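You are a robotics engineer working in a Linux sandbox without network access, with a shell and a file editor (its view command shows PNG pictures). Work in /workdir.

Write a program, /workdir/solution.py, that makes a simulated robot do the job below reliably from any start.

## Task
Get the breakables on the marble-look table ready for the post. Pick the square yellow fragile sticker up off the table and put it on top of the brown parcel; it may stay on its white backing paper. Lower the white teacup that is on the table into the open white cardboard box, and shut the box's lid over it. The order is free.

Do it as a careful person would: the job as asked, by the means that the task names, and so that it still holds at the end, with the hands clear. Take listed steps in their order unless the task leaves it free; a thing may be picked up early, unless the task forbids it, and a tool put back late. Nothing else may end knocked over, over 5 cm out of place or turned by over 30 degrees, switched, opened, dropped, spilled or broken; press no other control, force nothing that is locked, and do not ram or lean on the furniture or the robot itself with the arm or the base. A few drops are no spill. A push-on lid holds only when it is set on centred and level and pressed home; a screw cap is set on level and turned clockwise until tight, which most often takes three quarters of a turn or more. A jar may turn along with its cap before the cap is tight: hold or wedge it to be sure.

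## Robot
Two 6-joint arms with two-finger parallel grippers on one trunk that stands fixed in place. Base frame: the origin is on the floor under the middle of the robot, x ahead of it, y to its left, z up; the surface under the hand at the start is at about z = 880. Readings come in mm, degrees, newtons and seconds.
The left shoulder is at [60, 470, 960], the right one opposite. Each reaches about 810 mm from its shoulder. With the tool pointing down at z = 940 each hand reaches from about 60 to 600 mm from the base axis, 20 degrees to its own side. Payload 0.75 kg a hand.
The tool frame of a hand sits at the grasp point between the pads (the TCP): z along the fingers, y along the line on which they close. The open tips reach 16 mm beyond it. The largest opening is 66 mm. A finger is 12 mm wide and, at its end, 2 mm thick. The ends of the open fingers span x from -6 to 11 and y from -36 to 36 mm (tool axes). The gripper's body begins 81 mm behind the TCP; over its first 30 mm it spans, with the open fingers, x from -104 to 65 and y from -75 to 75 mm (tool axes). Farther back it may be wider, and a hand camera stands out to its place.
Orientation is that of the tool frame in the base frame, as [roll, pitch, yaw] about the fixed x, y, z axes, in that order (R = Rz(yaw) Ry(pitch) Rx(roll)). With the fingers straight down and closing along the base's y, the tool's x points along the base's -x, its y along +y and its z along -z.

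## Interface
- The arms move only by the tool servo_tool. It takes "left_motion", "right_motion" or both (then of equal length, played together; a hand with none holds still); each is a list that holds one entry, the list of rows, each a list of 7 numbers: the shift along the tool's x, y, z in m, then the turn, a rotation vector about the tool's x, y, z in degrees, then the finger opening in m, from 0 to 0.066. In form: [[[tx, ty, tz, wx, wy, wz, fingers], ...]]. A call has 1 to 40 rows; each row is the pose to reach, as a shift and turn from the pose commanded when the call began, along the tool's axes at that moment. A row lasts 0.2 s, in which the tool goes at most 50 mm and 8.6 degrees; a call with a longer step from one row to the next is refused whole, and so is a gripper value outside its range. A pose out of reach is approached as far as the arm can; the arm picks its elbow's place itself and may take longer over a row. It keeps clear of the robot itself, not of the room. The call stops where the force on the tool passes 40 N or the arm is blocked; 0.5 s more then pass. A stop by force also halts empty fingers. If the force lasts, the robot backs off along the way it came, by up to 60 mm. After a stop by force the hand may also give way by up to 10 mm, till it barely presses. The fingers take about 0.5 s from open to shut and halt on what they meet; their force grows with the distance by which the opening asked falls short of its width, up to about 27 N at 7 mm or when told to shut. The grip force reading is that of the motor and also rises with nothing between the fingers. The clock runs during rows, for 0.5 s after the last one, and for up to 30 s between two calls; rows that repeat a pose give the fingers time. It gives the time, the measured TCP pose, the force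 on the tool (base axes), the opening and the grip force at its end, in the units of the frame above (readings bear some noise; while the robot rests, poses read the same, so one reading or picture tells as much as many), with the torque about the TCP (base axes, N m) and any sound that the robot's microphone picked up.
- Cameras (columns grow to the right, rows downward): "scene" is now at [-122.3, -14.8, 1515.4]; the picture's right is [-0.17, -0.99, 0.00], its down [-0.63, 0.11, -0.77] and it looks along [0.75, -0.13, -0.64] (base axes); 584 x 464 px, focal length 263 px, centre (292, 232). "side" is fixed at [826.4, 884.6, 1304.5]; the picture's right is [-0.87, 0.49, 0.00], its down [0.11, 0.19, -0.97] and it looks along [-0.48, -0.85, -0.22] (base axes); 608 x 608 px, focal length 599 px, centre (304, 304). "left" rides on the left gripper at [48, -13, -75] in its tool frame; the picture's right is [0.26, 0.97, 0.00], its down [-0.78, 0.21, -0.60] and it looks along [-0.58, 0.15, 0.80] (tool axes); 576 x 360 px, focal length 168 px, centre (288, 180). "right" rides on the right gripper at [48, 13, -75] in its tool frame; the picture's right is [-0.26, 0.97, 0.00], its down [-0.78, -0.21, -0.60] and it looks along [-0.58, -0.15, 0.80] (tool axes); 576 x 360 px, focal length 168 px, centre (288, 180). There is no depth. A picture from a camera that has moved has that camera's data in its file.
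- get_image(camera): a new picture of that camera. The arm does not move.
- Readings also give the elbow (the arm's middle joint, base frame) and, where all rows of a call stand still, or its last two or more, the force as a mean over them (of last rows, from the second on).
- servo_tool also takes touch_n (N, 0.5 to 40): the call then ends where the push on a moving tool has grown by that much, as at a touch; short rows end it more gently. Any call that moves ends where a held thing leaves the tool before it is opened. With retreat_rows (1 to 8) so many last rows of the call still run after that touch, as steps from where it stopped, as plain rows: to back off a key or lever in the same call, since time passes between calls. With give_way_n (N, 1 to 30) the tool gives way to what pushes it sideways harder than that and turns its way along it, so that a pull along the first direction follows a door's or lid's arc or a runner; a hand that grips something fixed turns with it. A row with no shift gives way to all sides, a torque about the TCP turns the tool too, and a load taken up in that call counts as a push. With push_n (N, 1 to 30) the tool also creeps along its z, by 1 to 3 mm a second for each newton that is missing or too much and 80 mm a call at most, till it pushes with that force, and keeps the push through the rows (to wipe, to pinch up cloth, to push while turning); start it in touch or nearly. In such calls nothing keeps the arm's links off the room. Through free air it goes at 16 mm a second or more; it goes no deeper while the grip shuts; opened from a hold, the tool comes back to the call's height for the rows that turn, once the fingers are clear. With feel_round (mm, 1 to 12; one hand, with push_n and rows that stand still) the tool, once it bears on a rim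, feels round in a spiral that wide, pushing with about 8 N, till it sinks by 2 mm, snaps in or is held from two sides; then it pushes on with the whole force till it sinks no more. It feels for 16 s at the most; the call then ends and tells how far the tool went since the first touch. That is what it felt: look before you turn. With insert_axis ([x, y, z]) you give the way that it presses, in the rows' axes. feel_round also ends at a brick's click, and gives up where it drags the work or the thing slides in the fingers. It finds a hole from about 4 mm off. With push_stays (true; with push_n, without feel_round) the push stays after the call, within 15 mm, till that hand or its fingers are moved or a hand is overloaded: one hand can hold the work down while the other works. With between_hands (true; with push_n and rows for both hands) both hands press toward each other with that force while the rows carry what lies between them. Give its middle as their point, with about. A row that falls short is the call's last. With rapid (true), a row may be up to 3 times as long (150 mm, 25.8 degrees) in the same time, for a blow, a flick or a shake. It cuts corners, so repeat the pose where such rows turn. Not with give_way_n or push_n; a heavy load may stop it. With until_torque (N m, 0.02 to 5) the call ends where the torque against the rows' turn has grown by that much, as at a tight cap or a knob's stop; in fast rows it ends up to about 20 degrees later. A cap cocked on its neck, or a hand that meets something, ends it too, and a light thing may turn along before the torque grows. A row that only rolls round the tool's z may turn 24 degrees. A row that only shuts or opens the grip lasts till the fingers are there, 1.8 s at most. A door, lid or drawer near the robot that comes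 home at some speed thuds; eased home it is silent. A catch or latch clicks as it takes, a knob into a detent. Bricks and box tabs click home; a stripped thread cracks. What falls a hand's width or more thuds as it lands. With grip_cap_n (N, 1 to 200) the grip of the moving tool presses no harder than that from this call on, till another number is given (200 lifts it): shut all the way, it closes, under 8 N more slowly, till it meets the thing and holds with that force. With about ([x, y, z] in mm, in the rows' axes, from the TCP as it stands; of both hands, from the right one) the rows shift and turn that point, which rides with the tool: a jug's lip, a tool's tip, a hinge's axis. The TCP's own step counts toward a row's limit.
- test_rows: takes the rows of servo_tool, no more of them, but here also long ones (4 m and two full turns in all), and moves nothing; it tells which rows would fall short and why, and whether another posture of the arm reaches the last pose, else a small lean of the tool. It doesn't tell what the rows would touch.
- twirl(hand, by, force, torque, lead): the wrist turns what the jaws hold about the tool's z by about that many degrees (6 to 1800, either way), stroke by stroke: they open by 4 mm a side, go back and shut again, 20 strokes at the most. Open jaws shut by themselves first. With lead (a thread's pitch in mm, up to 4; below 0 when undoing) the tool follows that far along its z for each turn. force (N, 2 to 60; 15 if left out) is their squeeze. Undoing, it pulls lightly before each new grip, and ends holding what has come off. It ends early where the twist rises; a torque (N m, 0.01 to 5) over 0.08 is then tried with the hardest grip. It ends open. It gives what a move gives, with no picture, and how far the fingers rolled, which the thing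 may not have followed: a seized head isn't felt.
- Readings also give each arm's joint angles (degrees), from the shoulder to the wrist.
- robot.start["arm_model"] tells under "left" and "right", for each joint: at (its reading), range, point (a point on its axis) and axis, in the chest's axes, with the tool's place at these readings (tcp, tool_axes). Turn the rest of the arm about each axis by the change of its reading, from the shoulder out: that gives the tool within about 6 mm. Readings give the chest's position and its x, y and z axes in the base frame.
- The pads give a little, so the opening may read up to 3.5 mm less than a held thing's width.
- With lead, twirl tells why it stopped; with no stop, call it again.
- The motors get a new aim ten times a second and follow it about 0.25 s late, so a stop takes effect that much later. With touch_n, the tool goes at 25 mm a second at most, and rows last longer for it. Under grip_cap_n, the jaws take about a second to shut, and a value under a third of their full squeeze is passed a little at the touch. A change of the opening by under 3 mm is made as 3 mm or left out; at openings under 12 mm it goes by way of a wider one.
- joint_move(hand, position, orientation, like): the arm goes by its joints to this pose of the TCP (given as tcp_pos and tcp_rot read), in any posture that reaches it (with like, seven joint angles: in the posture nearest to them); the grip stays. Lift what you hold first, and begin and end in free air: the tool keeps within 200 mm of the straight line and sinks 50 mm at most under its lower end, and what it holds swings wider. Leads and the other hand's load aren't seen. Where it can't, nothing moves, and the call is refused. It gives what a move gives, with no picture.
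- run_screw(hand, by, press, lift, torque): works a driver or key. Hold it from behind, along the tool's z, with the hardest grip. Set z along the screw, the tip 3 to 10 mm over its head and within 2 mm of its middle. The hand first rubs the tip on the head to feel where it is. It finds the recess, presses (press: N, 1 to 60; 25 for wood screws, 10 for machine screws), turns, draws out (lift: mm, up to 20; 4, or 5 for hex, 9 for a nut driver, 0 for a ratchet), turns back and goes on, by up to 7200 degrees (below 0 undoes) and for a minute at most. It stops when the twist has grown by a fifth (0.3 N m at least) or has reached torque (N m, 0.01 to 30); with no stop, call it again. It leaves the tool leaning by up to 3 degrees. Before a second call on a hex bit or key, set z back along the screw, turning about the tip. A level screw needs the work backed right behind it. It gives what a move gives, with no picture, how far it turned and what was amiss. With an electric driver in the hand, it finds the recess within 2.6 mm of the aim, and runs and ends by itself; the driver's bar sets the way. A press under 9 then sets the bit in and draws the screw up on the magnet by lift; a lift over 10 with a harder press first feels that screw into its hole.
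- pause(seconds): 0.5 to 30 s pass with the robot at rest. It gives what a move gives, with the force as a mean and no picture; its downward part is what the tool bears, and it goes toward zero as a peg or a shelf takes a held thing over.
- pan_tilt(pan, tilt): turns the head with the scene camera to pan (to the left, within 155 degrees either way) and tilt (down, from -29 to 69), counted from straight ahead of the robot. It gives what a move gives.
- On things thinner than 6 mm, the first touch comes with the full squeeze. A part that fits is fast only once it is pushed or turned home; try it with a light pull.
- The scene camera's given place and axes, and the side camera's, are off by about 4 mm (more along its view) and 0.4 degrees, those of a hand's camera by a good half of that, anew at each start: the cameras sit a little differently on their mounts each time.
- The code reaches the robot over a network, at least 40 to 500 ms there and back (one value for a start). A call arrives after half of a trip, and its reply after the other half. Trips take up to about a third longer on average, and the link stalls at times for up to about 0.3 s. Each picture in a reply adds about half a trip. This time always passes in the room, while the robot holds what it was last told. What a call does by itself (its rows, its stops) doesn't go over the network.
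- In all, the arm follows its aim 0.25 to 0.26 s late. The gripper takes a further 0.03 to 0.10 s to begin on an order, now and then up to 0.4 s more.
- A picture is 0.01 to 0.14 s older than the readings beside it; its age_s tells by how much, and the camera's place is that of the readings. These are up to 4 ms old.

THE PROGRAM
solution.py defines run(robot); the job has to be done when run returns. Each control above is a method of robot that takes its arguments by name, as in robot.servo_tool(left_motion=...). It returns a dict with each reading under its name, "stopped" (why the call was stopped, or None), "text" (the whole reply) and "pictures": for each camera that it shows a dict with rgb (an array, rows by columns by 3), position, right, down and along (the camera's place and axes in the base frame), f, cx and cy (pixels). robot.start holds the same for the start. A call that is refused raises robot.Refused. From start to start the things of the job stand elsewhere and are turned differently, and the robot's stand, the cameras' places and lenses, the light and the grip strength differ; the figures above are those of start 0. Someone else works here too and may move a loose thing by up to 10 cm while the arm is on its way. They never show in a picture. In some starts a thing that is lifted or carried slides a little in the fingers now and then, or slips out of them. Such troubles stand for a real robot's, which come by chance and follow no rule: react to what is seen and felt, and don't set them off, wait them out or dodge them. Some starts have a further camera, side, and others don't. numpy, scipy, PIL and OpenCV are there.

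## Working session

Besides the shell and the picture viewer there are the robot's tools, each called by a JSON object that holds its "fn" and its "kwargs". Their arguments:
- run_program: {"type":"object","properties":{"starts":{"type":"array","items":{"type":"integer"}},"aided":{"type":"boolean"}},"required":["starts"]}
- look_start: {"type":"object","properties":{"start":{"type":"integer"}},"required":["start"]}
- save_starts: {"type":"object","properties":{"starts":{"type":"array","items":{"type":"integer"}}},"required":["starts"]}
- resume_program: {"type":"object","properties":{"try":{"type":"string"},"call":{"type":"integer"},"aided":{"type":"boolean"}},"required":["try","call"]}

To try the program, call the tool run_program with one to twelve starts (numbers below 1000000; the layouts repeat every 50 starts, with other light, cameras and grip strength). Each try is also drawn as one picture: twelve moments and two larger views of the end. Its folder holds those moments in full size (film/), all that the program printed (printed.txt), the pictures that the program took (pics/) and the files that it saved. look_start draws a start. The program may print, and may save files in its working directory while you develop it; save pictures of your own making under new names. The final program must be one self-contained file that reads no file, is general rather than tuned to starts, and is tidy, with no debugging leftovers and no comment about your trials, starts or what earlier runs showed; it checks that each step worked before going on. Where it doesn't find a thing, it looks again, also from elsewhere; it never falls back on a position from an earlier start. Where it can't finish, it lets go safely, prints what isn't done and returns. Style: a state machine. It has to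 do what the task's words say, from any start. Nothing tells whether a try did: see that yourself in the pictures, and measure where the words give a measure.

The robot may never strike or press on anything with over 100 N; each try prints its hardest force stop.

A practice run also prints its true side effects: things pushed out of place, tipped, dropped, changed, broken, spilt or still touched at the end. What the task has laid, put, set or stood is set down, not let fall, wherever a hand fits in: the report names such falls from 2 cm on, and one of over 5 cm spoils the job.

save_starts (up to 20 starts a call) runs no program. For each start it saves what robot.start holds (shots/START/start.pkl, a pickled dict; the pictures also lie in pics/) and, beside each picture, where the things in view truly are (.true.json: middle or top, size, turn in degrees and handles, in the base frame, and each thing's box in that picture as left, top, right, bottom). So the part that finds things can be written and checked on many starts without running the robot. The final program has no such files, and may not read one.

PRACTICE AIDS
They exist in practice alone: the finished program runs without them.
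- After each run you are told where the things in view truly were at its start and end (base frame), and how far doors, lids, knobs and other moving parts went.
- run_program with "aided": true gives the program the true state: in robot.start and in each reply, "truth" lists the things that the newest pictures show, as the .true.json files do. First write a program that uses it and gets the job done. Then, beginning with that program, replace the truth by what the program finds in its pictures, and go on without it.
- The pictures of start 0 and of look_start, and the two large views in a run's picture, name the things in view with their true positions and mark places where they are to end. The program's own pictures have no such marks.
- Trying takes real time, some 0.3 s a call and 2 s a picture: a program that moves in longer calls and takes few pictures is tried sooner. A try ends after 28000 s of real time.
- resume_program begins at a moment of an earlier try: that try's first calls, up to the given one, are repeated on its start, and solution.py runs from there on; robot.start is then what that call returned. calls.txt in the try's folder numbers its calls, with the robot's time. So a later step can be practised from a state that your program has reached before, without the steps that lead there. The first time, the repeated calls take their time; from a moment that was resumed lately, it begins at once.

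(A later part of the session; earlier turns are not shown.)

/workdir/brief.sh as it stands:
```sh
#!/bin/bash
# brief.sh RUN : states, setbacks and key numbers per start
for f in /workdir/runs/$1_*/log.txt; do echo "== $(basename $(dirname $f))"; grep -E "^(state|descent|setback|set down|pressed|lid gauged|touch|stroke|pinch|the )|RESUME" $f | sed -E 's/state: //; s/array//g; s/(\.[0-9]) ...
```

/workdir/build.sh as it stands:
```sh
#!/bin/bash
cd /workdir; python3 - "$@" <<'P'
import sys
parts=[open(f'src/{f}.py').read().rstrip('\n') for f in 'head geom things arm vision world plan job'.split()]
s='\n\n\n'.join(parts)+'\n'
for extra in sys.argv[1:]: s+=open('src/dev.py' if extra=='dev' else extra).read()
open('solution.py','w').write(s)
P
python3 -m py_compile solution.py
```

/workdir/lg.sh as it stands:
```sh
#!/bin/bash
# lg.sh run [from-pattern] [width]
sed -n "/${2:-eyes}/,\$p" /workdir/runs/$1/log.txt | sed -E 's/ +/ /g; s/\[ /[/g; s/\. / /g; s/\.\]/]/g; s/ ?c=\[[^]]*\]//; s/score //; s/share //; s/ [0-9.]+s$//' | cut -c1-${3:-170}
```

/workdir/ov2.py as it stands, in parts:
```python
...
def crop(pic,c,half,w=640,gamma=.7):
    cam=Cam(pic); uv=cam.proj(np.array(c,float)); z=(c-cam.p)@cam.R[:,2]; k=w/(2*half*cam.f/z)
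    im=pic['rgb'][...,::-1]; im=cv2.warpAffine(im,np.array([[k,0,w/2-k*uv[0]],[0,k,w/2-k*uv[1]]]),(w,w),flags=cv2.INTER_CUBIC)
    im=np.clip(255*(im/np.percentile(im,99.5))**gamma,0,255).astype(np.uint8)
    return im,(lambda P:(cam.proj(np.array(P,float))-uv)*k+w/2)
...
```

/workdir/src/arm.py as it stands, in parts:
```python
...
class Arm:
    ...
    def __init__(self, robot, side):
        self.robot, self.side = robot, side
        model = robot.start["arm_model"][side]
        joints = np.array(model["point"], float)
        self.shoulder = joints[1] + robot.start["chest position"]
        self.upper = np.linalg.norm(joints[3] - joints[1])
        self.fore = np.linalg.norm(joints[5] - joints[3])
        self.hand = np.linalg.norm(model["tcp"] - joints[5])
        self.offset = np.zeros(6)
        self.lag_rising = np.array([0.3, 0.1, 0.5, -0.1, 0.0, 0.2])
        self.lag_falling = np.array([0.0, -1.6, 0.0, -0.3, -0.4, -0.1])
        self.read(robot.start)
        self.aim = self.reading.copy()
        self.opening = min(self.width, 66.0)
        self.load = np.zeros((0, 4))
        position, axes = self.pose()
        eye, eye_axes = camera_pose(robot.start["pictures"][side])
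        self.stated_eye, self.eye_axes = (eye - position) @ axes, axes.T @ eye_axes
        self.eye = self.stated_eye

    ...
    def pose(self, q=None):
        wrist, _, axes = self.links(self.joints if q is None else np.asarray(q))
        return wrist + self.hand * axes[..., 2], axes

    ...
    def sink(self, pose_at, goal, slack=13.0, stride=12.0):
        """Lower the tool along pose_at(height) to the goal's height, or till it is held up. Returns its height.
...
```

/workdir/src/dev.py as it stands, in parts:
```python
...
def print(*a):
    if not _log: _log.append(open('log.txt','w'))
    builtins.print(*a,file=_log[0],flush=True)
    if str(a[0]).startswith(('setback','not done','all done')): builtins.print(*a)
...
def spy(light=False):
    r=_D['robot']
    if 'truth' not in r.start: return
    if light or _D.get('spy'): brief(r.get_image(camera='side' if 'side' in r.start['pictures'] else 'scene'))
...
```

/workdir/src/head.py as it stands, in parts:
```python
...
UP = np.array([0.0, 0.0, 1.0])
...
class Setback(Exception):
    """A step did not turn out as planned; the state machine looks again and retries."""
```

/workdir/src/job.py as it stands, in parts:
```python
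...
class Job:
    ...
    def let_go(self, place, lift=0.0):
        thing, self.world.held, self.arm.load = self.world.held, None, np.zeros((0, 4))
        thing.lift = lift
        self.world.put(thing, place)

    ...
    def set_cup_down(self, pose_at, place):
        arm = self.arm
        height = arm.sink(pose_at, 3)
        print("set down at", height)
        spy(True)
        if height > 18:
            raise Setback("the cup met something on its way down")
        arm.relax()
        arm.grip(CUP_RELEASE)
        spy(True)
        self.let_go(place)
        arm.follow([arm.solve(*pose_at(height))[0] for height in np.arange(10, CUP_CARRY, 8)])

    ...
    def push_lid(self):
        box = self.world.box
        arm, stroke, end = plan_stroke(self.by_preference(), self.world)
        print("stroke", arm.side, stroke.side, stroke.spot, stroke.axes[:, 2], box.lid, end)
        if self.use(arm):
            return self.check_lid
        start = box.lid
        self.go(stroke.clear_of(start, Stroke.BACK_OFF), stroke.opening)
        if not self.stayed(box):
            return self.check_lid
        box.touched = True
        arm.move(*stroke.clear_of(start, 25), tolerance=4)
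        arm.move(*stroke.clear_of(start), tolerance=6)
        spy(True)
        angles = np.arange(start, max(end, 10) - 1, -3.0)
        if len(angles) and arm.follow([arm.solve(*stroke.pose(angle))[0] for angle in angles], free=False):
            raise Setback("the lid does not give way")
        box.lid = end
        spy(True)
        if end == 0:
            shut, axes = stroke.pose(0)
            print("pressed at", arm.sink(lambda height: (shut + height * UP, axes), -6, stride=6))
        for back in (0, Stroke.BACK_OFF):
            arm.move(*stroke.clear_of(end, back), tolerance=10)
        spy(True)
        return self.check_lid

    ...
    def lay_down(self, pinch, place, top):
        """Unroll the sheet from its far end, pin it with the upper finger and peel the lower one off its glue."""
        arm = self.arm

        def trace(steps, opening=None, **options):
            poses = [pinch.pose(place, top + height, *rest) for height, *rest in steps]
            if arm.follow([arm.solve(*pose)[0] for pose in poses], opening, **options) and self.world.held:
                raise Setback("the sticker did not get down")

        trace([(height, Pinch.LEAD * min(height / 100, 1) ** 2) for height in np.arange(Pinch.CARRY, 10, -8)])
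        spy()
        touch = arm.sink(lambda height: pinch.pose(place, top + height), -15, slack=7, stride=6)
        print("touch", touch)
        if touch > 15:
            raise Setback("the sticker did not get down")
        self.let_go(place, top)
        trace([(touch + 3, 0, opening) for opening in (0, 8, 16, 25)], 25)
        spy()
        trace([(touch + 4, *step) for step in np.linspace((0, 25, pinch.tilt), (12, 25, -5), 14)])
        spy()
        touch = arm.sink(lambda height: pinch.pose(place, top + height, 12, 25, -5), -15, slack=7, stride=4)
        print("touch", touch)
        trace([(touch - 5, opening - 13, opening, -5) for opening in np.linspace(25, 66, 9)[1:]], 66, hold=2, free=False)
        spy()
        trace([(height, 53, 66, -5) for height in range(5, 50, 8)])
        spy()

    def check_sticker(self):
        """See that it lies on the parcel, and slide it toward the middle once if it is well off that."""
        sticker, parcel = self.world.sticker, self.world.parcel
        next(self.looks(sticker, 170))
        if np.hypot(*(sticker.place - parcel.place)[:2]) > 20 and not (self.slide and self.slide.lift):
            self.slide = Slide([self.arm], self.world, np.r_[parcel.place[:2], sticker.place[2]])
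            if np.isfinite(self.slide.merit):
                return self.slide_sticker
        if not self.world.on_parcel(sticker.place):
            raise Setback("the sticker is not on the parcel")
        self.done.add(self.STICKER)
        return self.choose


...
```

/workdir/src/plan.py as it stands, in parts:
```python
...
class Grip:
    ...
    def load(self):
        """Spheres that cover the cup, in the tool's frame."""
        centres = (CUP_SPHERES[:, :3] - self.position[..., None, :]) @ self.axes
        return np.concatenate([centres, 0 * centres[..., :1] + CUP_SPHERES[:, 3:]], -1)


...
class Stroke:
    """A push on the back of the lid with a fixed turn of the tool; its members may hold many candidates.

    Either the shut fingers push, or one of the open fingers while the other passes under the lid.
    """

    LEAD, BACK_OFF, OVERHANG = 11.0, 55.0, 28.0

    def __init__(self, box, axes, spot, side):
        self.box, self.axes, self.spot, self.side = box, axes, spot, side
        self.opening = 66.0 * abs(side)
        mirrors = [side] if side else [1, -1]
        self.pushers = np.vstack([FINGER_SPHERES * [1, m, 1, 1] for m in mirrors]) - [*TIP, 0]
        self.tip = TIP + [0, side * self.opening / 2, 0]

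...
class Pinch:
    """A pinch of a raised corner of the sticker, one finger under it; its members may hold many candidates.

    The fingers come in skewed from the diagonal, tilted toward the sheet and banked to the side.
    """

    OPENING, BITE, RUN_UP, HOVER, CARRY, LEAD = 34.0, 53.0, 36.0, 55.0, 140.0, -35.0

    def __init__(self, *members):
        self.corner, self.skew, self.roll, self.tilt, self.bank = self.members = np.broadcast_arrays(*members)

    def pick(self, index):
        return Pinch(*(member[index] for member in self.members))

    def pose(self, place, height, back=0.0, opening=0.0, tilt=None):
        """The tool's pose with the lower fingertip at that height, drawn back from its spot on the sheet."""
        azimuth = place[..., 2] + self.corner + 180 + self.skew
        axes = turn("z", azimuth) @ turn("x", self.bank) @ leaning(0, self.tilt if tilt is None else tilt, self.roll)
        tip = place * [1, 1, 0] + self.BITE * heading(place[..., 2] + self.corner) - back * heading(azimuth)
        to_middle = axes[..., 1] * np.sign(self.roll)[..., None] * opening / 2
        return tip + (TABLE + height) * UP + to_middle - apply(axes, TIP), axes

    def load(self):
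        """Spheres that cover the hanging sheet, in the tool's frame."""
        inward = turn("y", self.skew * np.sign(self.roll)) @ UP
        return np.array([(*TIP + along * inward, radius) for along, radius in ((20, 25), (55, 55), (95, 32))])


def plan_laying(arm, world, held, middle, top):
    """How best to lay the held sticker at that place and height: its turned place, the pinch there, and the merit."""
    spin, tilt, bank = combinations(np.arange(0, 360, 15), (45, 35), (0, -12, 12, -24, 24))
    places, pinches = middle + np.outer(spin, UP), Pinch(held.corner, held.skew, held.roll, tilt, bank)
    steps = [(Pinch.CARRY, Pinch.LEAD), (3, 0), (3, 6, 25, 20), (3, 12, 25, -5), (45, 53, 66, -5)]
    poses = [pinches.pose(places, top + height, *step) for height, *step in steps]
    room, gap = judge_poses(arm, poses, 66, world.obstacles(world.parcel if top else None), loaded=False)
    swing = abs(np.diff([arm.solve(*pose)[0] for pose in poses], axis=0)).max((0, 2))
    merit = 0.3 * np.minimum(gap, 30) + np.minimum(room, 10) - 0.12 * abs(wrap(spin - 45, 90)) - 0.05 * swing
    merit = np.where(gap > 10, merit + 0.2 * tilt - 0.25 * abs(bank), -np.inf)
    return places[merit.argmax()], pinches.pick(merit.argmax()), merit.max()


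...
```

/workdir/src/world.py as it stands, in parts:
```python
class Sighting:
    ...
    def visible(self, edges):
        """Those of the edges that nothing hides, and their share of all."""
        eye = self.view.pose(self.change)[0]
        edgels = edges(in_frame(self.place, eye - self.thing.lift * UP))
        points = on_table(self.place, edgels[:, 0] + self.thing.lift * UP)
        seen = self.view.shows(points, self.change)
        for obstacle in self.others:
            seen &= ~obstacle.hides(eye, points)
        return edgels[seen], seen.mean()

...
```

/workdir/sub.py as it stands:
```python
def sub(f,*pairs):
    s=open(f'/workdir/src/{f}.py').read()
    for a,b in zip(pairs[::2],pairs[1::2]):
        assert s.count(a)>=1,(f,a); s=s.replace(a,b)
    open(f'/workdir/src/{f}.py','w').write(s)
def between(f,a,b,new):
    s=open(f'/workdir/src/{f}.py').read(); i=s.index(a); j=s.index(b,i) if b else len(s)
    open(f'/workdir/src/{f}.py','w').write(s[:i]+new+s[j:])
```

```bash
cd /workdir; grep -n "len(relative)" src/*.py; ./brief.sh 024 44 | sed -E 's/survey;choose;//g; s/find_box;find_handle;take_cup;//; s/descent[^;]*;//g; s/carry_cup;lower_cup;//; s/check_cup;push_lid;//; s/find_parcel;find_sticker;//; s/carry_sticker;lay_sticker;//; s/check_lid;lid gauged/gauged/g; s/stroke ([a-z]+) (-?[01])[^;]*/\1\2/g; s/check_sticker;choose;//' | paste - - | cut -c8-; grep -E "state|TRUTH|\*" runs/024_start16/log.txt | cut -c1-130 | head -24
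```

```text
src/world.py:84:            score *= np.minimum(coloured + 0.2, 1) / len(relative)
start0	find_handle;take_cup;set down at 3.9;right0;pressed at 1.2;gauged 3.0;pinch left 0, 0, -90, 45, 0 'left', [ 25., 1;find_sticker;pinch left 0, 0, -90, 45, 0 'left', [ 25., 1;slide_sticker;touch 3.5;find_sticker;pinch left 0, 0, -90, 45, 0 None;take_sticker;touch 2.2;touch 3.9;touch 6.1;
start1	set down at 1.9;right0;pressed at -0.1;gauged 0.0;pinch left 0, 0, -90, 45, 0 'left', [100., 2;slide_sticker;touch 5.9;find_sticker;pinch left 0, 0, -90, 45, 0 None;take_sticker;touch 3.6;touch 1.9;touch 4.0;
start14	set down at 3.5;right0;pressed at 0.5;gauged 0.0;pinch right 0, 30, -90, 45, 0 None;take_sticker;touch -1.1;touch 1.1;touch 0.5;
start16	set down at 15.6;right0;pressed at -0.9;gauged 21.0;push_lid;right0;pressed at -0.8;gauged 0.0;pinch left 0, -30, -90, 45, 0 None;take_sticker;touch 2.5;touch 4.4;touch 7.0;
start2	set down at 3.6;right0;pressed at 2.7;gauged 0.0;pinch right 0, 30, -90, 45, 0 'left', [ 0., ;find_sticker;pinch right 0, 0, -90, 45, 0 'left', [-25., ;slide_sticker;touch 5.5;find_sticker;pinch right 0, 15, -90, 45, 0 None;find_sticker;pinch right 0, 15, -90, 45, 0 None;take_sticker;touch 0.7;touch 1.4;touch 1.2;
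start20	find_handle;take_cup;set down at 3.7;right0;pressed at 0.3;gauged 0.0;pinch left 0, -15, -90, 45, 0 None;take_sticker;touch 3.7;touch 7.3;touch 5.3;
start22	set down at 7.0;right0;pressed at -1.4;gauged 0.0;pinch left 0, -30, -90, 45, 0 None;take_sticker;touch 2.1;touch 4.1;touch 4.3;
start23	set down at 2.2;right1;gauged 45.0;push_lid;right0;pressed at -3.7;gauged 0.0;pinch right 0, 30, -90, 45, 0 'left', [-25.,;slide_sticker;touch 4.9;find_sticker;pinch right 0, 30, -90, 45, 0 None;find_sticker;pinch right 0, 30, -90, 45, 0 None;take_sticker;touch 1.6;touch 2.8;touch 1.8;
start31	set down at 2.8;right0;pressed at 1.5;gauged 3.0;pinch left 0, -30, -90, 45, 0 None;take_sticker;touch 1.4;touch 2.1;touch 2.1;
start4	set down at 2.3;right0;pressed at 2.2;gauged 0.0;pinch left 0, -15, -90, 45, 0 'left', [ 50.,;slide_sticker;touch 6.8;find_sticker;pinch left 0, -15, -90, 45, 0 None;take_sticker;touch 0.5;touch 3.0;touch 4.8;
start5	set down at 3.5;right0;pressed at 3.6;gauged 0.0;pinch left 0, 0, -90, 45, 0 'left', [ 50., 1;slide_sticker;touch 1.0;find_sticker;pinch left 0, 0, -90, 45, 0 None;take_sticker;touch 1.5;touch 3.5;touch 5.3;
start6	set down at 2.5;right0;pressed at 1.2;gauged 0.0;pinch left 0, -30, -90, 45, 0 None;take_sticker;touch 3.1;touch 6.4;touch 6.7;
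state: survey
   sight scene parcel* [296.8 -61.8 120.8] score 0.78 share 1.00 err [ 2.8  0.2 -0.2] chg 0 0.7s
   sight scene box* [ 505.1 -268.5  350.3] score 0.79 share 1.00 err [ 6.1 -2.5  0. ] chg 0 4.2s
   sight scene cup* [ 406.7 -524.2   -0. ] score 0.76 share 1.00 err [  6.5 -10.   -0. ] chg 0 0.1s
   sight scene sticker* [502.7 -30.2 137.1] score 0.79 share 0.75 err [ 2.7 -0.2 -0.2] chg 0 0.3s
state: choose
state: find_box
state: find_handle
state: take_cup
   TRUTH c=[395,-527,934] y=-84 t=4 | c=[499,-266,917] y=-10 t=0 | lid 105.0
state: carry_cup
state: lower_cup
   TRUTH c=[499,-266,999] y=32 t=6 | c=[499,-266,917] y=-10 t=0 | lid 105.0
   TRUTH c=[499,-263,916] y=31 t=8 | c=[499,-266,917] y=-10 t=0 | lid 105.0
   TRUTH c=[495,-261,914] y=34 t=0 | c=[499,-266,917] y=-10 t=0 | lid 105.0
state: check_cup
state: push_lid
   TRUTH c=[495,-261,914] y=34 t=0 | c=[499,-266,917] y=-10 t=0 | lid 105.0
   TRUTH c=[495,-261,914] y=34 t=0 | c=[499,-266,917] y=-10 t=0 | lid 10.9
   TRUTH c=[452,-241,918] y=34 t=4 | c=[456,-246,922] y=-9 t=4 | lid 26.0
state: check_lid
   sight right box* [ 453.9 -250.4  348.9] score 0.89 share 0.93 err [ 2.6  2.6 -0.7] chg [ 0.   0.  -0.  -0.1  0.2 -0.2] 0.5s
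state: push_lid
   TRUTH c=[449,-249,914] y=31 t=0 | c=[451,-253,917] y=-11 t=0 | lid 21.3
```

```bash
cd /workdir; ./lg.sh 024_start22 "state: carry_sticker" 170 | grep -v "sight scene"; python3 - <<'P'
import cv2,glob,numpy as np
ims=[]
for s in (22,6):
    fs=sorted(glob.glob(f'runs/024_start{s}/pics/*_left.png')); im=cv2.imread(fs[-1]); ims.append(cv2.resize(im[0:250,140:440],None,fx=2,fy=2,interpolation=cv2.INTER_CUBIC))
cv2.imwrite('tmp.png',np.hstack(ims))
P
```

```text
state: carry_sticker
laying [345.9 -35.2 484.2] (array(0), array(-30), array(-90), array(45), array(12)) 23.141117322625373
 [l t: 205.9] n=11 p=[315.7 -13.6 1123.5] q=[-58 21 66 -15 50 -53] F=[11.4 -15.7 6.7] w=1.6 
 sight left parcel [349.5 -37 168.2] 0.79 0.38 err [1.5 2 -0.8] chg [-0.5 -0.1 0.5 -0.1 0 -0.2]
state: lay_sticker
 TRUTH o=[[395,-32,1130],[296,-20,1120],[292,-98,1060],[386,-118,1082]] | c=[348,-39,927] y=-11 t=0 | lid -0.0
 [l t: 212.4] n=17 p=[314.9 21.5 996.1] q=[-55 19 93 -31 27 -32] F=[1.4 -3.1 6.4] w=1.6 
 [l t: 213.9] n=3 p=[315.8 19.8 993.5] q=[-55 19 94 -33 25 -30] F=[1.4 -0.8 8.7] w=1.6 
 [l t: 215.4] n=3 p=[316.3 18.9 990.6] q=[-55 20 94 -34 24 -28] F=[2 -0.3 10 ] w=1.6 
 [l t: 216.9] n=3 p=[316.9 18.3 989.7] q=[-55 20 95 -35 23 -28] F=[4 -2.3 13.5] w=1.6 
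touch 4.149870548411286
 [l t: 218.7] n=4 p=[316.7 12.6 1000.2] q=[-56 20 91 -29 27 -34] F=[-7.9 14.2 -3.3] w=24.6 
 [l t: 222.5] n=14 p=[313.6 5.3 997.6] q=[-66 49 35 13 97 -69] F=[-11.4 25.4 -9.5] w=24.6 
 [l t: 224.0] n=3 p=[314.1 5.4 993.7] q=[-66 49 36 13 96 -69] F=[11.1 -25.8 9.7] w=24.6 
 [l t: 225.5] n=3 p=[314.1 5.5 993.6] q=[-66 49 36 13 96 -70] F=[7.7 -20.7 9.2] w=24.6 
 [l t: 227.0] n=3 p=[314.2 5.5 993.4] q=[-66 49 37 13 95 -70] F=[8.8 -23.7 12.8] w=24.6 
touch 4.360159589175851
 [l t: 229.9] n=10 p=[312.4 25 994.8] q=[-65 43 47 13 90 -70] F=[7.9 -23.9 9.9] w=65.9 
 [l t: 232.0] n=6 p=[315.4 28.8 1031.9] q=[-65 44 37 13 99 -68] F=[-10.8 24.9 -10.5] w=65.9 
state: check_sticker
 [l t: 234.5] n=7 p=[333.3 -2 1066.2] q=[-60 42 35 -0 89 -89] F=[0.6 -1 -6.2] w=65.9 
 sight left sticker [344.1 -35.5 483.1] 0.77 0.95 err [4.1 1.5 -3.8] chg [0.2 0.6 0.1 -0.2 -0 0.1]
 sight left parcel [349 -38.4 168.7] 0.60 0.68 err [-1 5.6 -1.3] chg [0.1 -0.3 0.2 -0.5 1 0.4]
 sight left box [555.2 -246.5 0.2] 0.78 0.46 err [-6.1 -5.5 -1 ] chg [-0.3 0.3 -0.2 -0.2 -1.1 -0.4]
 sight left cup NONE None
state: choose
 [l t: 242.7] n=31 p=[272.6 468.7 1206.1] q=[0 -11 72 -1 117 -0] F=[8.3 -1.5 10 ] w=65.9 
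all done
```

View /workdir/tmp.png

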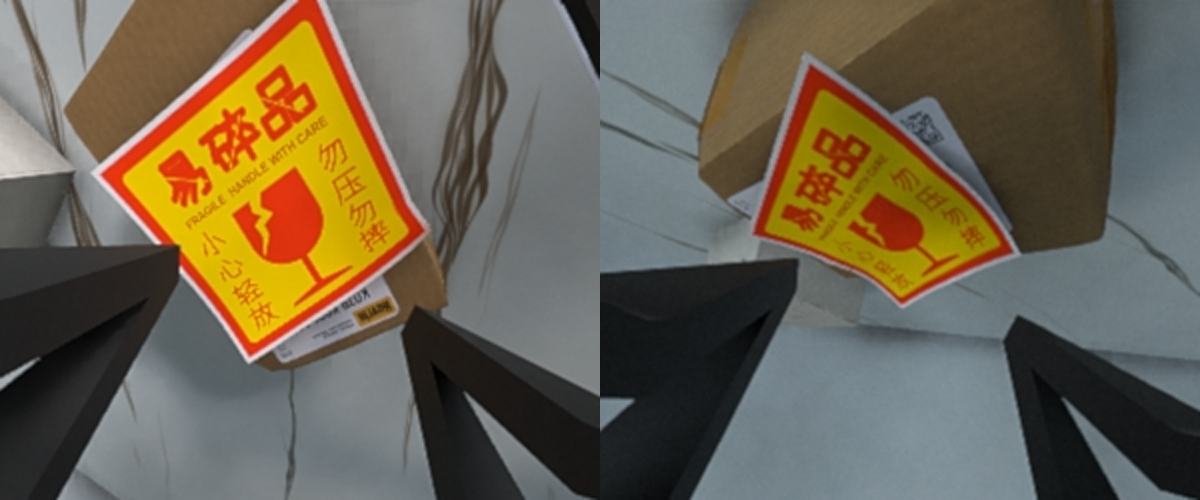

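```bash
cd /workdir; sed -i 's|/ len(relative)$|/ max(len(relative), 1)|; s|return edgels\[seen\], seen.mean()|return edgels[seen], seen.sum() / max(len(seen), 1)|' src/world.py; sed -n '/state: carry_cup/,/state: check_lid/p' runs/024_start16/log.txt | grep -v "sight scene" | sed -E 's/ +/ /g; s/\[ /[/g; s/\. / /g' | cut -c1-150 | awk 'NR<9 || NR>15'; grep -B3 "state: carry_cup" runs/024_start16/log.txt | sed -E 's/ +/ /g' | cut -c1-150;  ls runs/024_start16/pics | grep -v json | tr '\n' ' '
```

```text
state: carry_cup
 [r t: 60.7] n=51 p=[522 -294.9 1058.1] c=[-0.6 0.6 1.6] q=[20 45 30 1 108 145.] F=[-26.9 -9.9 -15.4] w=2.3 
 sight right box [503.6 -265.6 350.9] score 0.73 share 0.31 err [4.6 0.4 0.7] chg [-0.5 -0.2 0.1 1.2 -0.3 -2 ] 0.2s
state: lower_cup
 [r t: 63.0] n=2 p=[522.9 -293.4 1044 ] c=[-3.3 -1.9 14.9] q=[20 45 33 1 106 145.] F=[26.4 10.3 8.8] w=2.3 
 TRUTH c=[499,-266,999] y=32 t=6 | c=[499,-266,917] y=-10 t=0 | lid 105.0
 [r t: 64.8] n=3 p=[521.6 -292.7 1022.6] c=[-3.3 -1.9 17.4] q=[20 44 38 2 102 145.] F=[28.2 11.3 8.3] w=2.3 
 [r t: 66.2] n=3 p=[521.4 -292.7 1011.5] c=[-3 -2 16.4] q=[20 43 41 2 100 145.] F=[25.6 10.6 7.1] w=2.3 
 [r t: 77.4] n=3 p=[527.2 -295.1 951.2] c=[-8 3.7 -19.4] q=[20 42 55 1 84 145.] F=[17.6 2.3 21.7] w=3.6 
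set down at 15.622689649642368
 TRUTH c=[499,-263,916] y=31 t=8 | c=[499,-266,917] y=-10 t=0 | lid 105.0
 [r t: 78.8] n=1 p=[527 -295.1 951 ] c=[-2.3 0.5 1.4] q=[20 42 55 1 84 145.] F=[4.8 0.7 2.9] w=3.6 
 [r t: 80.6] n=4 p=[525.5 -293.9 950.4] c=[-0.8 -0.7 2 ] q=[20 42 55 1 84 145.] F=[5.4 1.9 1.7] w=15.6 
 TRUTH c=[495,-261,914] y=34 t=0 | c=[499,-266,917] y=-10 t=0 | lid 105.0
 [r t: 84.6] n=14 p=[518.4 -292.3 1048.7] c=[1.2 -1.9 0.8] q=[21 44 34 1 106 145.] F=[-24.8 -8.9 -12.5] w=15.6 
state: check_cup
 [r t: 88.7] n=15 p=[391.3 -258.1 1120.6] c=[-2.5 -2.6 5.9] q=[44 4 81 -23 76 112.] F=[10 9.4 8.4] w=66.0 
 sight right box [502.6 -268.2 348.3] score 0.92 share 0.93 err [4.6 -2.1 -1.9] chg [-0.1 -0.2 0.2 0.7 -0.1 1.1] 0.0s
 sight right parcel NONE [294 -62 121.]
 sight right cup [490.2 -271.7 386.2] score 0.77 share 1.00 err [6 -3.4 0.2] chg [0.1 0.1 -0.1 0 -0 -0.1] 0.0s
 sight right sticker NONE [500 -30 137.4]
 sight right cup [490.2 -271.7 386.2] score 0.77 share 1.00 err [6 -3.4 0.2] chg [0.1 0.1 -0.1 0 -0 -0.1] 0.0s
state: push_lid
stroke right 0 [-45 118 0.] [0.7 -0.4 -0.5] 105.0 0
 [r t: 101.7] n=41 p=[431.5 -93.9 1089.8] c=[-0.5 -4.6 10 ] q=[64 44 42 -58 95 -31.] F=[9.2 22.1 5.6] w=0.0 
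 sight right box [502.3 -265.2 350.3] score 0.87 share 0.72 err [4.3 0.8 0 ] chg [-0.4 -0.1 0.2 1.2 -0.5 -1.9] 0.2s
 sight right parcel [297.9 -59.5 120.6] score 0.70 share 0.32 err [3.9 2.5 -0.4] chg [-0 -0 0 0 -0 -0.] 0.2s
 sight right cup NONE [484.2 -268.3 34 ]
 sight right sticker NONE [500 -30 137.4]
 [r t: 104.2] n=4 p=[448.6 -105.1 1069.3] c=[0.2 -6.2 15.2] q=[62 44 47 -58 91 -29.] F=[10.7 24.2 3.9] w=0.0 
 [r t: 105.4] n=2 p=[450.2 -109.5 1076.4] c=[0.2 -6.3 14.8] q=[61 43 48 -58 91 -29.] F=[10.7 22.8 4.2] w=0.0 
 [r t: 107.0] n=4 p=[469.3 -120.9 1064.7] c=[-0.4 -5.2 13 ] q=[59 43 50 -58 88 -28.] F=[10 20.6 4.1] w=0.0 
 TRUTH c=[495,-261,914] y=34 t=0 | c=[499,-266,917] y=-10 t=0 | lid 105.0
 [r t: 114.6] n=32 p=[436.5 -297.6 993.2] c=[-0.2 -3 -4.9] q=[48 16 104 -66 65 -8.] F=[-0.1 2.7 6.4] w=0.0 
 TRUTH c=[495,-261,914] y=34 t=0 | c=[499,-266,917] y=-10 t=0 | lid 10.9
 [r t: 116.4] n=3 p=[435.1 -301.8 985.7] c=[0.4 -2.4 -3.5] q=[48 17 106 -67 64 -6.] F=[1.9 4.8 4.6] w=0.0 
 [r t: 117.8] n=3 p=[435.2 -303.3 981.4] c=[0.3 -1.1 -5.1] q=[48 17 106 -67 64 -5.] F=[0.6 3.9 6.7] w=0.0 
 [r t: 119.1] n=3 p=[436.5 -302.5 975.8] c=[-1.2 -1.7 -5.5] q=[48 18 107 -68 63 -4.] F=[-0.6 2.5 4.5] w=0.0 
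 [r t: 120.5] n=3 p=[436.5 -303.1 970.4] c=[-1.5 -0.9 -6.1] q=[48 18 107 -68 63 -3.] F=[2.9 3.7 5.6] w=0.0 ['heard: thud']
 [r t: 121.9] n=3 p=[437.2 -302.9 969.7] c=[-2.1 -1.1 -8.9] q=[48 18 107 -69 62 -2.] F=[1.4 5.8 10.1] w=0.0 
 [r t: 123.3] n=3 p=[437.4 -302.9 969.6] c=[-2.4 -1.2 -12 ] q=[48 18 107 -69 62 -2.] F=[-0.9 4.7 12.4] w=0.0 
 [r t: 124.7] n=3 p=[439.1 -302 969.5] c=[-4.2 -2.1 -14.9] q=[48 19 107 -70 62 -1.] F=[-1.2 2 15 ] w=0.0 
 [r t: 126.1] n=3 p=[439.3 -301.8 968.5] c=[-4.3 -2.2 -17 ] q=[48 19 108 -70 62 -1.] F=[0.2 2.3 16.9] w=0.0 
 [r t: 127.4] n=3 p=[439.4 -301.8 968.4] c=[-4.5 -2.3 -19.9] q=[48 19 108 -71 62 -0.] F=[-2.9 4.7 20.9] w=0.0 
pressed at -0.964759894018492
 [r t: 129.0] n=3 p=[438.3 -300 995.4] c=[0.1 0.4 12.4] q=[48 16 105 -67 65 -7.] F=[1.8 -1.8 -9.8] w=0.0 
 [r t: 131.2] n=7 p=[397.5 -275 1020.5] c=[-0.3 0.5 11.9] q=[56 13 103 -62 73 -10.] F=[1.4 -2 -10.3] w=0.0 
 TRUTH c=[452,-241,918] y=34 t=4 | c=[456,-246,922] y=-9 t=4 | lid 26.0
state: check_lid
 [r t: 46.2] n=4 p=[ 368.2 -539.7 931.9] c=[-1.9 -1.7 -2.4] q=[ -15. 8. 108. 4. 64. -145.] F=[ 5.1 -0.3 10.9] w=3.9 
 [r t: 48.5] n=7 p=[ 362. -538.8 957.6] c=[ 2.5 -2.9 11.2] q=[ -15. 6. 105. 4. 70. -144.] F=[ 0. 1. -11.5] w=3.6 
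 TRUTH c=[395,-527,934] y=-84 t=4 | c=[499,-266,917] y=-10 t=0 | lid 105.0
state: carry_cup
000_left.png 000_right.png 000_scene.png 000_side.png 002_scene.png 005_right.png 007_right.png 010_right.png 012_right.png 023_side.png 027_right.png 028_scene.png 030_side.png 043_side.png 047_side.png 051_right.png 055_right.png 060_side.png 063_side.png 077_side.png 080_right.png 083_right.png 086_right.png 090_right.png 095_side.png 097_side.png 110_side.png 113_right.png 117_scene.png 119_left.png 122_left.png 124_left.png 127_left.png 142_left.png 143_scene.png 144_side.png 160_left.png 
```

```bash
cd /workdir; cat > crop.py <<'P'
import sys,glob,cv2,numpy as np,json
# crop.py run x y z half w names...
run=glob.glob(f'/workdir/runs/{sys.argv[1]}')[0]; A=list(map(float,sys.argv[2:6])); w=int(sys.argv[6]); ims=[]
for n in sys.argv[7:]:
    f=glob.glob(f'{run}/pics/{n}*.png')[0]; im=cv2.imread(f); im=(255*(im/im.max())**0.65).astype(np.uint8)
    d=json.load(open(f[:-4]+'.json')); v=np.array(A[:3])-d['position']; z=v@d['along']; cx=d['cx']+d['f']*(v@d['right'])/z; cy=d['cy']+d['f']*(v@d['down'])/z; k=w/(2*A[3]*d['f']/z)
    im=cv2.warpAffine(im,np.array([[k,0,w/2-k*cx],[0,k,w*.4-k*cy]]),(w,int(w*.8)),flags=cv2.INTER_CUBIC); cv2.putText(im,n,(4,14),0,.5,(0,255,255)); ims.append(im)
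n=max(1400//w,1); ims+=[0*ims[0]]*(-len(ims)%n if len(ims)>n else 0)
cv2.imwrite('/workdir/tmp.png',np.vstack([np.hstack(ims[i:i+n]) for i in range(0,len(ims),n)]))
P
python3 crop.py 024_start16 440 -270 990 170 460 063 077 080
```

```text
(no output)
```

View /workdir/tmp.png

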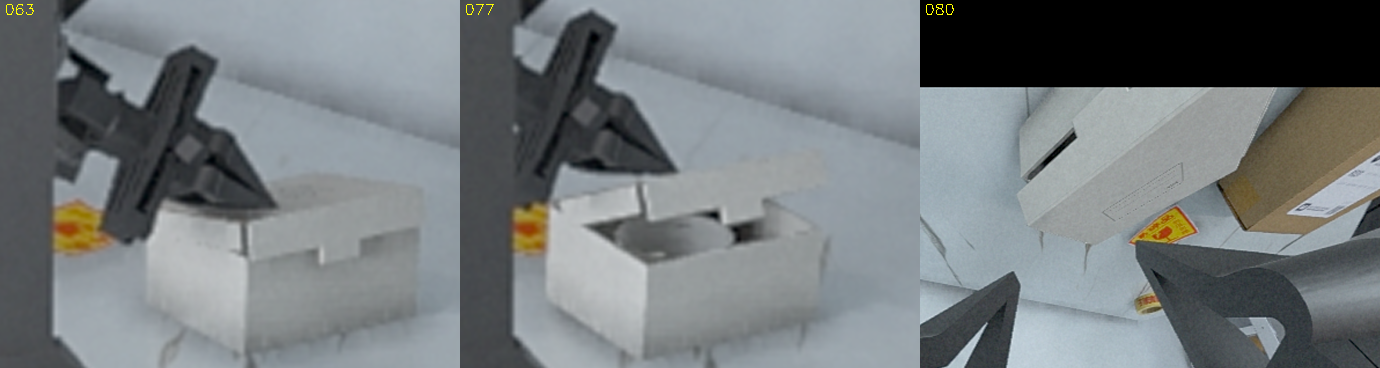

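```bash
cd /workdir; python3 - <<'P'
from sub import *
sub('plan','''        self.opening = 66.0 * abs(side)
''','''        self.opening = 66.0 if side else 4.0
''','Either the shut fingers push, or','Either both fingers push, all but shut, or',
'''    OPENING, BITE, RUN_UP, HOVER, CARRY, LEAD = 34.0, 53.0, 36.0, 55.0, 140.0, -35.0
''','''    OPENING, BITE, RUN_UP, HOVER, CARRY, LEAD = 34.0, 53.0, 36.0, 55.0, 140.0, -35.0
    LANDING, DRAG, PINNING = -8.0, 12.0, 38.0
''','''    steps = [(Pinch.CARRY, Pinch.LEAD), (3, 0), (3, 6, 25, 20), (3, 12, 25, -5), (45, 53, 66, -5)]
''','''    steps = [(Pinch.CARRY, Pinch.LEAD), (3, Pinch.LANDING), (3, 0, Pinch.PINNING, 20), (3, 4, Pinch.PINNING, -5), (45, 32, 66, -5)]
''')
sub('job','if height > 18:','if height > 30:','(shut + height * UP, axes), -6, stride=6)','(shut + height * UP, axes), -8, slack=8, stride=5)')
between('job','        trace([(height, Pinch.LEAD * min','    def check_sticker','''        landing, pinning = Pinch.LANDING, np.array([Pinch.LANDING + Pinch.DRAG, Pinch.PINNING, -5])
        peeled = pinning + (66 - Pinch.PINNING) * np.array([1, 1, 0])
        trace([(height, landing + (Pinch.LEAD - landing) * min(height / 100, 1) ** 2) for height in np.arange(Pinch.CARRY, 10, -8)])
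        spy()
        touch = arm.sink(lambda height: pinch.pose(place, top + height, landing), -15, slack=7, stride=6)
        print("touch", touch)
        if touch > 15:
            raise Setback("the sticker did not get down")
        self.let_go(place, top)
        trace([(touch + 3, landing, opening) for opening in np.linspace(0, Pinch.PINNING, 5)], Pinch.PINNING)
        spy()
        trace([(touch + 5, *step) for step in np.linspace((landing, Pinch.PINNING, pinch.tilt), pinning, 14)])
        spy()
        touch = arm.sink(lambda height: pinch.pose(place, top + height, *pinning), -12, slack=7, stride=4)
        print("touch", touch)
        trace([(touch - 4, *step) for step in np.linspace(pinning, peeled, 8)[1:]], 66, hold=2, free=False)
        spy()
        trace([(height, *peeled) for height in range(8, 55, 8)])
        spy()

''')
P
cat src/only_sticker.py; ./build.sh dev src/only_sticker.py
```

```text
_D['watch']=('fragile sticker','small parcel')
_ji2=Job.__init__
def _jinit2(self,robot):
    _ji2(self,robot); self.done|={self.CUP,self.LID}
Job.__init__=_jinit2
Job.MOST_SETBACKS=2; Job.MOST_STATES=18
```

{"fn": "run_program", "kwargs": {"starts": [22,6,3,15,0,35,37,14], "aided": true}}

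```text
start 22: the program ran to its end; ended at 169 s after 71 calls; force stops 0; side effects: none; picture: runs/025_start22/film.png
truly, at the start (base frame, mm): fragile sticker middle [500.0, 20.0, 883.0], its own corners [[548.0, 71.0, 884.0], [450.0, 66.0, 895.0], [452.0, -31.0, 884.0], [551.0, -27.0, 893.0]], 100% lying open; small parcel middle [348.0, -39.0, 927.0], turned -11.0 degrees; teacup middle [255.0, -298.0, 911.0], turned 62.0 degrees; white mailer box top [555.0, -244.0, 882.0], turned 1.0 degrees; white mailer box lid middle [554.0, -161.0, 1033.0], turned to 105.0 degrees (shut 0.0, open 115.0); mailer box middle [555.0, -244.0, 917.0], turned 1.0 degrees
truly, at the end (base frame, mm): fragile sticker middle [559.0, 109.0, 883.0], its own corners [[629.0, 109.0, 884.0], [559.0, 177.0, 894.0], [488.0, 109.0, 884.0], [559.0, 40.0, 893.0]], 100% lying open; small parcel middle [349.0, 40.0, 927.0], turned -10.0 degrees; teacup middle [255.0, -298.0, 911.0], turned 62.0 degrees; white mailer box lid middle [554.0, -161.0, 1033.0], turned to 105.0 degrees (shut 0.0, open 115.0)
truly, parts that move: white mailer box lid turns from 0 (shut) to 115 (open) degrees: 105 at the start, 105 to 105 on the way, 105 at the end
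setback: the fingers missed the sticker
setback: no progress
not done: the sticker on the parcel

start 6: the program ran to its end; ended at 100 s after 43 calls; force stops 0; side effects: none; picture: runs/025_start6/film.png
truly, at the start (base frame, mm): fragile sticker middle [550.0, 20.0, 883.0], its own corners [[598.0, 71.0, 884.0], [500.0, 66.0, 895.0], [502.0, -32.0, 884.0], [601.0, -27.0, 893.0]], 100% lying open; small parcel middle [408.0, -30.0, 927.0], turned -159.0 degrees; teacup middle [368.0, -424.0, 911.0], turned -178.0 degrees; white mailer box top [636.0, -252.0, 882.0], turned 22.0 degrees; white mailer box lid middle [605.0, -175.0, 1033.0], turned to 105.0 degrees (shut 0.0, open 115.0)
truly, at the end (base frame, mm): fragile sticker middle [407.0, -40.0, 982.0], its own corners [[474.0, -38.0, 1001.0], [397.0, 23.0, 995.0], [337.0, -43.0, 974.0], [409.0, -109.0, 989.0]], 100% lying open; small parcel middle [408.0, -32.0, 927.0], turned -159.0 degrees; teacup middle [368.0, -424.0, 911.0], turned -178.0 degrees; white mailer box top [636.0, -252.0, 882.0], turned 22.0 degrees; white mailer box lid middle [605.0, -175.0, 1033.0], turned to 105.0 degrees (shut 0.0, open 115.0)
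truly, parts that move: white mailer box lid turns from 0 (shut) to 115 (open) degrees: 105 at the start, 105 to 105 on the way, 105 at the end
all done

start 3: the program ran to its end; ended at 107 s after 53 calls; force stops 0; side effects: none; picture: runs/025_start3/film.png
truly, at the start (base frame, mm): fragile sticker middle [550.0, 170.0, 883.0], its own corners [[598.0, 221.0, 884.0], [500.0, 216.0, 895.0], [502.0, 118.0, 884.0], [601.0, 123.0, 893.0]], 100% lying open; small parcel middle [390.0, 202.0, 927.0], turned 96.0 degrees; teacup middle [339.0, -209.0, 911.0], turned 74.0 degrees; white mailer box top [517.0, -284.0, 882.0], turned -70.0 degrees; white mailer box lid middle [595.0, -255.0, 1033.0], turned to 105.0 degrees (shut 0.0, open 115.0); mailer box middle [517.0, -284.0, 917.0], turned -70.0 degrees
truly, at the end (base frame, mm): fragile sticker middle [377.0, 198.0, 977.0], its own corners [[438.0, 163.0, 979.0], [408.0, 254.0, 996.0], [316.0, 233.0, 979.0], [343.0, 138.0, 987.0]], 100% lying open; small parcel middle [390.0, 201.0, 927.0], turned 96.0 degrees; teacup middle [339.0, -209.0, 911.0], turned 74.0 degrees; white mailer box top [517.0, -284.0, 882.0], turned -70.0 degrees; white mailer box lid middle [595.0, -255.0, 1033.0], turned to 105.0 degrees (shut 0.0, open 115.0); white backing paper middle [377.0, 198.0, 978.0], its own corners [[441.0, 161.0, 979.0], [409.0, 255.0, 998.0], [314.0, 235.0, 979.0], [342.0, 136.0, 988.0]], 100% lying open; mailer box middle [517.0, -284.0, 917.0], turned -70.0 degrees
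truly, parts that move: white mailer box lid turns from 0 (shut) to 115 (open) degrees: 105 at the start, 105 to 105 on the way, 105 at the end
all done

start 15: the program ran to its end; ended at 168 s after 90 calls; force stops 0; side effects: none; picture: runs/025_start15/film.png
truly, at the start (base frame, mm): fragile sticker middle [500.0, 220.0, 883.0], its own corners [[548.0, 271.0, 884.0], [450.0, 266.0, 895.0], [452.0, 169.0, 884.0], [551.0, 173.0, 893.0]], 100% lying open; small parcel middle [341.0, 202.0, 927.0], turned -40.0 degrees; teacup middle [263.0, -233.0, 911.0], turned 81.0 degrees; white mailer box lid middle [476.0, -97.0, 1033.0], turned to 105.0 degrees (shut 0.0, open 115.0); white backing paper middle [500.0, 220.0, 883.0], its own corners [[550.0, 273.0, 885.0], [448.0, 268.0, 895.0], [450.0, 167.0, 885.0], [553.0, 171.0, 894.0]], 100% lying open
truly, at the end (base frame, mm): fragile sticker middle [336.0, 207.0, 978.0], its own corners [[406.0, 216.0, 978.0], [327.0, 267.0, 998.0], [267.0, 198.0, 979.0], [346.0, 139.0, 988.0]], 100% lying open; small parcel middle [342.0, 200.0, 927.0], turned -40.0 degrees; teacup middle [263.0, -233.0, 911.0], turned 81.0 degrees; white mailer box lid middle [476.0, -97.0, 1033.0], turned to 105.0 degrees (shut 0.0, open 115.0); white backing paper middle [336.0, 207.0, 978.0], its own corners [[409.0, 217.0, 979.0], [327.0, 268.0, 1000.0], [264.0, 197.0, 979.0], [346.0, 136.0, 989.0]], 100% lying open
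truly, parts that move: white mailer box lid turns from 0 (shut) to 115 (open) degrees: 105 at the start, 105 to 105 on the way, 105 at the end
setback: the fingers missed the sticker
all done

start 0: the program ran to its end; ended at 117 s after 58 calls; force stops 0; side effects: none; picture: runs/025_start0/film.png
truly, at the start (base frame, mm): fragile sticker middle [550.0, 20.0, 883.0], its own corners [[598.0, 71.0, 884.0], [500.0, 66.0, 895.0], [502.0, -31.0, 884.0], [601.0, -27.0, 893.0]], 100% lying open; small parcel middle [368.0, 88.0, 927.0], turned -82.0 degrees; teacup middle [304.0, -414.0, 911.0], turned -144.0 degrees; white mailer box top [602.0, -355.0, 882.0], turned 171.0 degrees; white mailer box lid middle [589.0, -437.0, 1033.0], turned to 105.0 degrees (shut 0.0, open 115.0); mailer box middle [602.0, -355.0, 917.0], turned 171.0 degrees
truly, at the end (base frame, mm): fragile sticker middle [366.0, 91.0, 978.0], its own corners [[423.0, 49.0, 978.0], [401.0, 138.0, 1001.0], [310.0, 133.0, 978.0], [326.0, 35.0, 987.0]], 100% lying open; small parcel middle [368.0, 88.0, 927.0], turned -82.0 degrees; teacup middle [304.0, -414.0, 911.0], turned -144.0 degrees; white mailer box top [602.0, -355.0, 882.0], turned 171.0 degrees; white mailer box lid middle [589.0, -437.0, 1033.0], turned to 105.0 degrees (shut 0.0, open 115.0); mailer box middle [602.0, -355.0, 917.0], turned 171.0 degrees
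truly, parts that move: white mailer box lid turns from 0 (shut) to 115 (open) degrees: 105 at the start, 105 to 105 on the way, 105 at the end
all done

start 35: the program ran to its end; ended at 85 s after 40 calls; force stops 0; side effects: none; picture: runs/025_start35/film.png
truly, at the start (base frame, mm): fragile sticker middle [500.0, 20.0, 883.0], its own corners [[548.0, 71.0, 884.0], [450.0, 66.0, 895.0], [452.0, -31.0, 884.0], [551.0, -27.0, 893.0]], 100% lying open; small parcel middle [292.0, -76.0, 927.0], turned 150.0 degrees; teacup middle [370.0, -437.0, 911.0], turned -138.0 degrees; white mailer box top [551.0, -264.0, 882.0], turned -21.0 degrees; white mailer box lid middle [581.0, -187.0, 1033.0], turned to 105.0 degrees (shut 0.0, open 115.0); mailer box middle [551.0, -264.0, 917.0], turned -21.0 degrees
truly, at the end (base frame, mm): fragile sticker middle [291.0, -81.0, 978.0], its own corners [[351.0, -47.0, 987.0], [254.0, -30.0, 994.0], [231.0, -116.0, 981.0], [326.0, -141.0, 983.0]], 100% lying open; small parcel middle [292.0, -76.0, 927.0], turned 149.0 degrees; teacup middle [370.0, -437.0, 911.0], turned -138.0 degrees; white mailer box lid middle [581.0, -187.0, 1033.0], turned to 105.0 degrees (shut 0.0, open 115.0)
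truly, parts that move: white mailer box lid turns from 0 (shut) to 115 (open) degrees: 105 at the start, 105 to 105 on the way, 105 at the end
all done

start 37: the program ran to its end; ended at 83 s after 39 calls; force stops 0; side effects: none; picture: runs/025_start37/film.png
truly, at the start (base frame, mm): fragile sticker middle [500.0, -30.0, 883.0], its own corners [[548.0, 21.0, 884.0], [450.0, 16.0, 895.0], [452.0, -81.0, 884.0], [551.0, -77.0, 893.0]], 100% lying open; small parcel middle [289.0, -94.0, 927.0], turned 10.0 degrees; teacup middle [281.0, -375.0, 911.0], turned 167.0 degrees; white mailer box top [508.0, -251.0, 882.0], turned -112.0 degrees; white mailer box lid middle [585.0, -282.0, 1033.0], turned to 105.0 degrees (shut 0.0, open 115.0); mailer box middle [508.0, -251.0, 917.0], turned -112.0 degrees; white backing paper middle [500.0, -30.0, 883.0], its own corners [[550.0, 23.0, 885.0], [448.0, 18.0, 895.0], [450.0, -84.0, 885.0], [553.0, -79.0, 894.0]], 100% lying open
truly, at the end (base frame, mm): fragile sticker middle [291.0, -113.0, 977.0], its own corners [[359.0, -130.0, 981.0], [305.0, -49.0, 993.0], [223.0, -95.0, 979.0], [274.0, -180.0, 985.0]], 100% lying open; small parcel middle [289.0, -95.0, 927.0], turned 10.0 degrees; teacup middle [281.0, -375.0, 911.0], turned 167.0 degrees; white mailer box lid middle [585.0, -282.0, 1033.0], turned to 105.0 degrees (shut 0.0, open 115.0); white backing paper middle [291.0, -113.0, 977.0], its own corners [[362.0, -131.0, 981.0], [306.0, -47.0, 995.0], [221.0, -94.0, 979.0], [274.0, -182.0, 986.0]], 100% lying open; mailer box middle [508.0, -251.0, 917.0], turned -112.0 degrees
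truly, parts that move: white mailer box lid turns from 0 (shut) to 115 (open) degrees: 105 at the start, 105 to 105 on the way, 105 at the end
all done

start 14: the program ran to its end; ended at 145 s after 83 calls; force stops 0; side effects: none; picture: runs/025_start14/film.png
truly, at the start (base frame, mm): fragile sticker middle [500.0, -30.0, 883.0], its own corners [[548.0, 21.0, 884.0], [450.0, 16.0, 895.0], [452.0, -81.0, 884.0], [551.0, -77.0, 893.0]], 100% lying open; small parcel middle [319.0, -136.0, 927.0], turned 105.0 degrees; teacup middle [323.0, -375.0, 911.0], turned 169.0 degrees; white mailer box top [547.0, -484.0, 882.0], turned 3.0 degrees; white mailer box lid middle [542.0, -401.0, 1033.0], turned to 105.0 degrees (shut 0.0, open 115.0); mailer box middle [547.0, -484.0, 917.0], turned 3.0 degrees
truly, at the end (base frame, mm): fragile sticker middle [318.0, -123.0, 977.0], its own corners [[353.0, -62.0, 979.0], [258.0, -89.0, 985.0], [283.0, -183.0, 983.0], [377.0, -153.0, 991.0]], 100% lying open; small parcel middle [319.0, -135.0, 927.0], turned 105.0 degrees; teacup middle [323.0, -375.0, 911.0], turned 169.0 degrees; white mailer box top [547.0, -484.0, 882.0], turned 3.0 degrees; white mailer box lid middle [542.0, -401.0, 1033.0], turned to 105.0 degrees (shut 0.0, open 115.0); mailer box middle [547.0, -484.0, 917.0], turned 3.0 degrees; white backing paper middle [318.0, -123.0, 977.0], its own corners [[355.0, -60.0, 980.0], [256.0, -88.0, 985.0], [282.0, -186.0, 984.0], [379.0, -154.0, 993.0]], 100% lying open
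truly, parts that move: white mailer box lid turns from 0 (shut) to 115 (open) degrees: 105 at the start, 105 to 105 on the way, 105 at the end
setback: the fingers missed the sticker
all done
```

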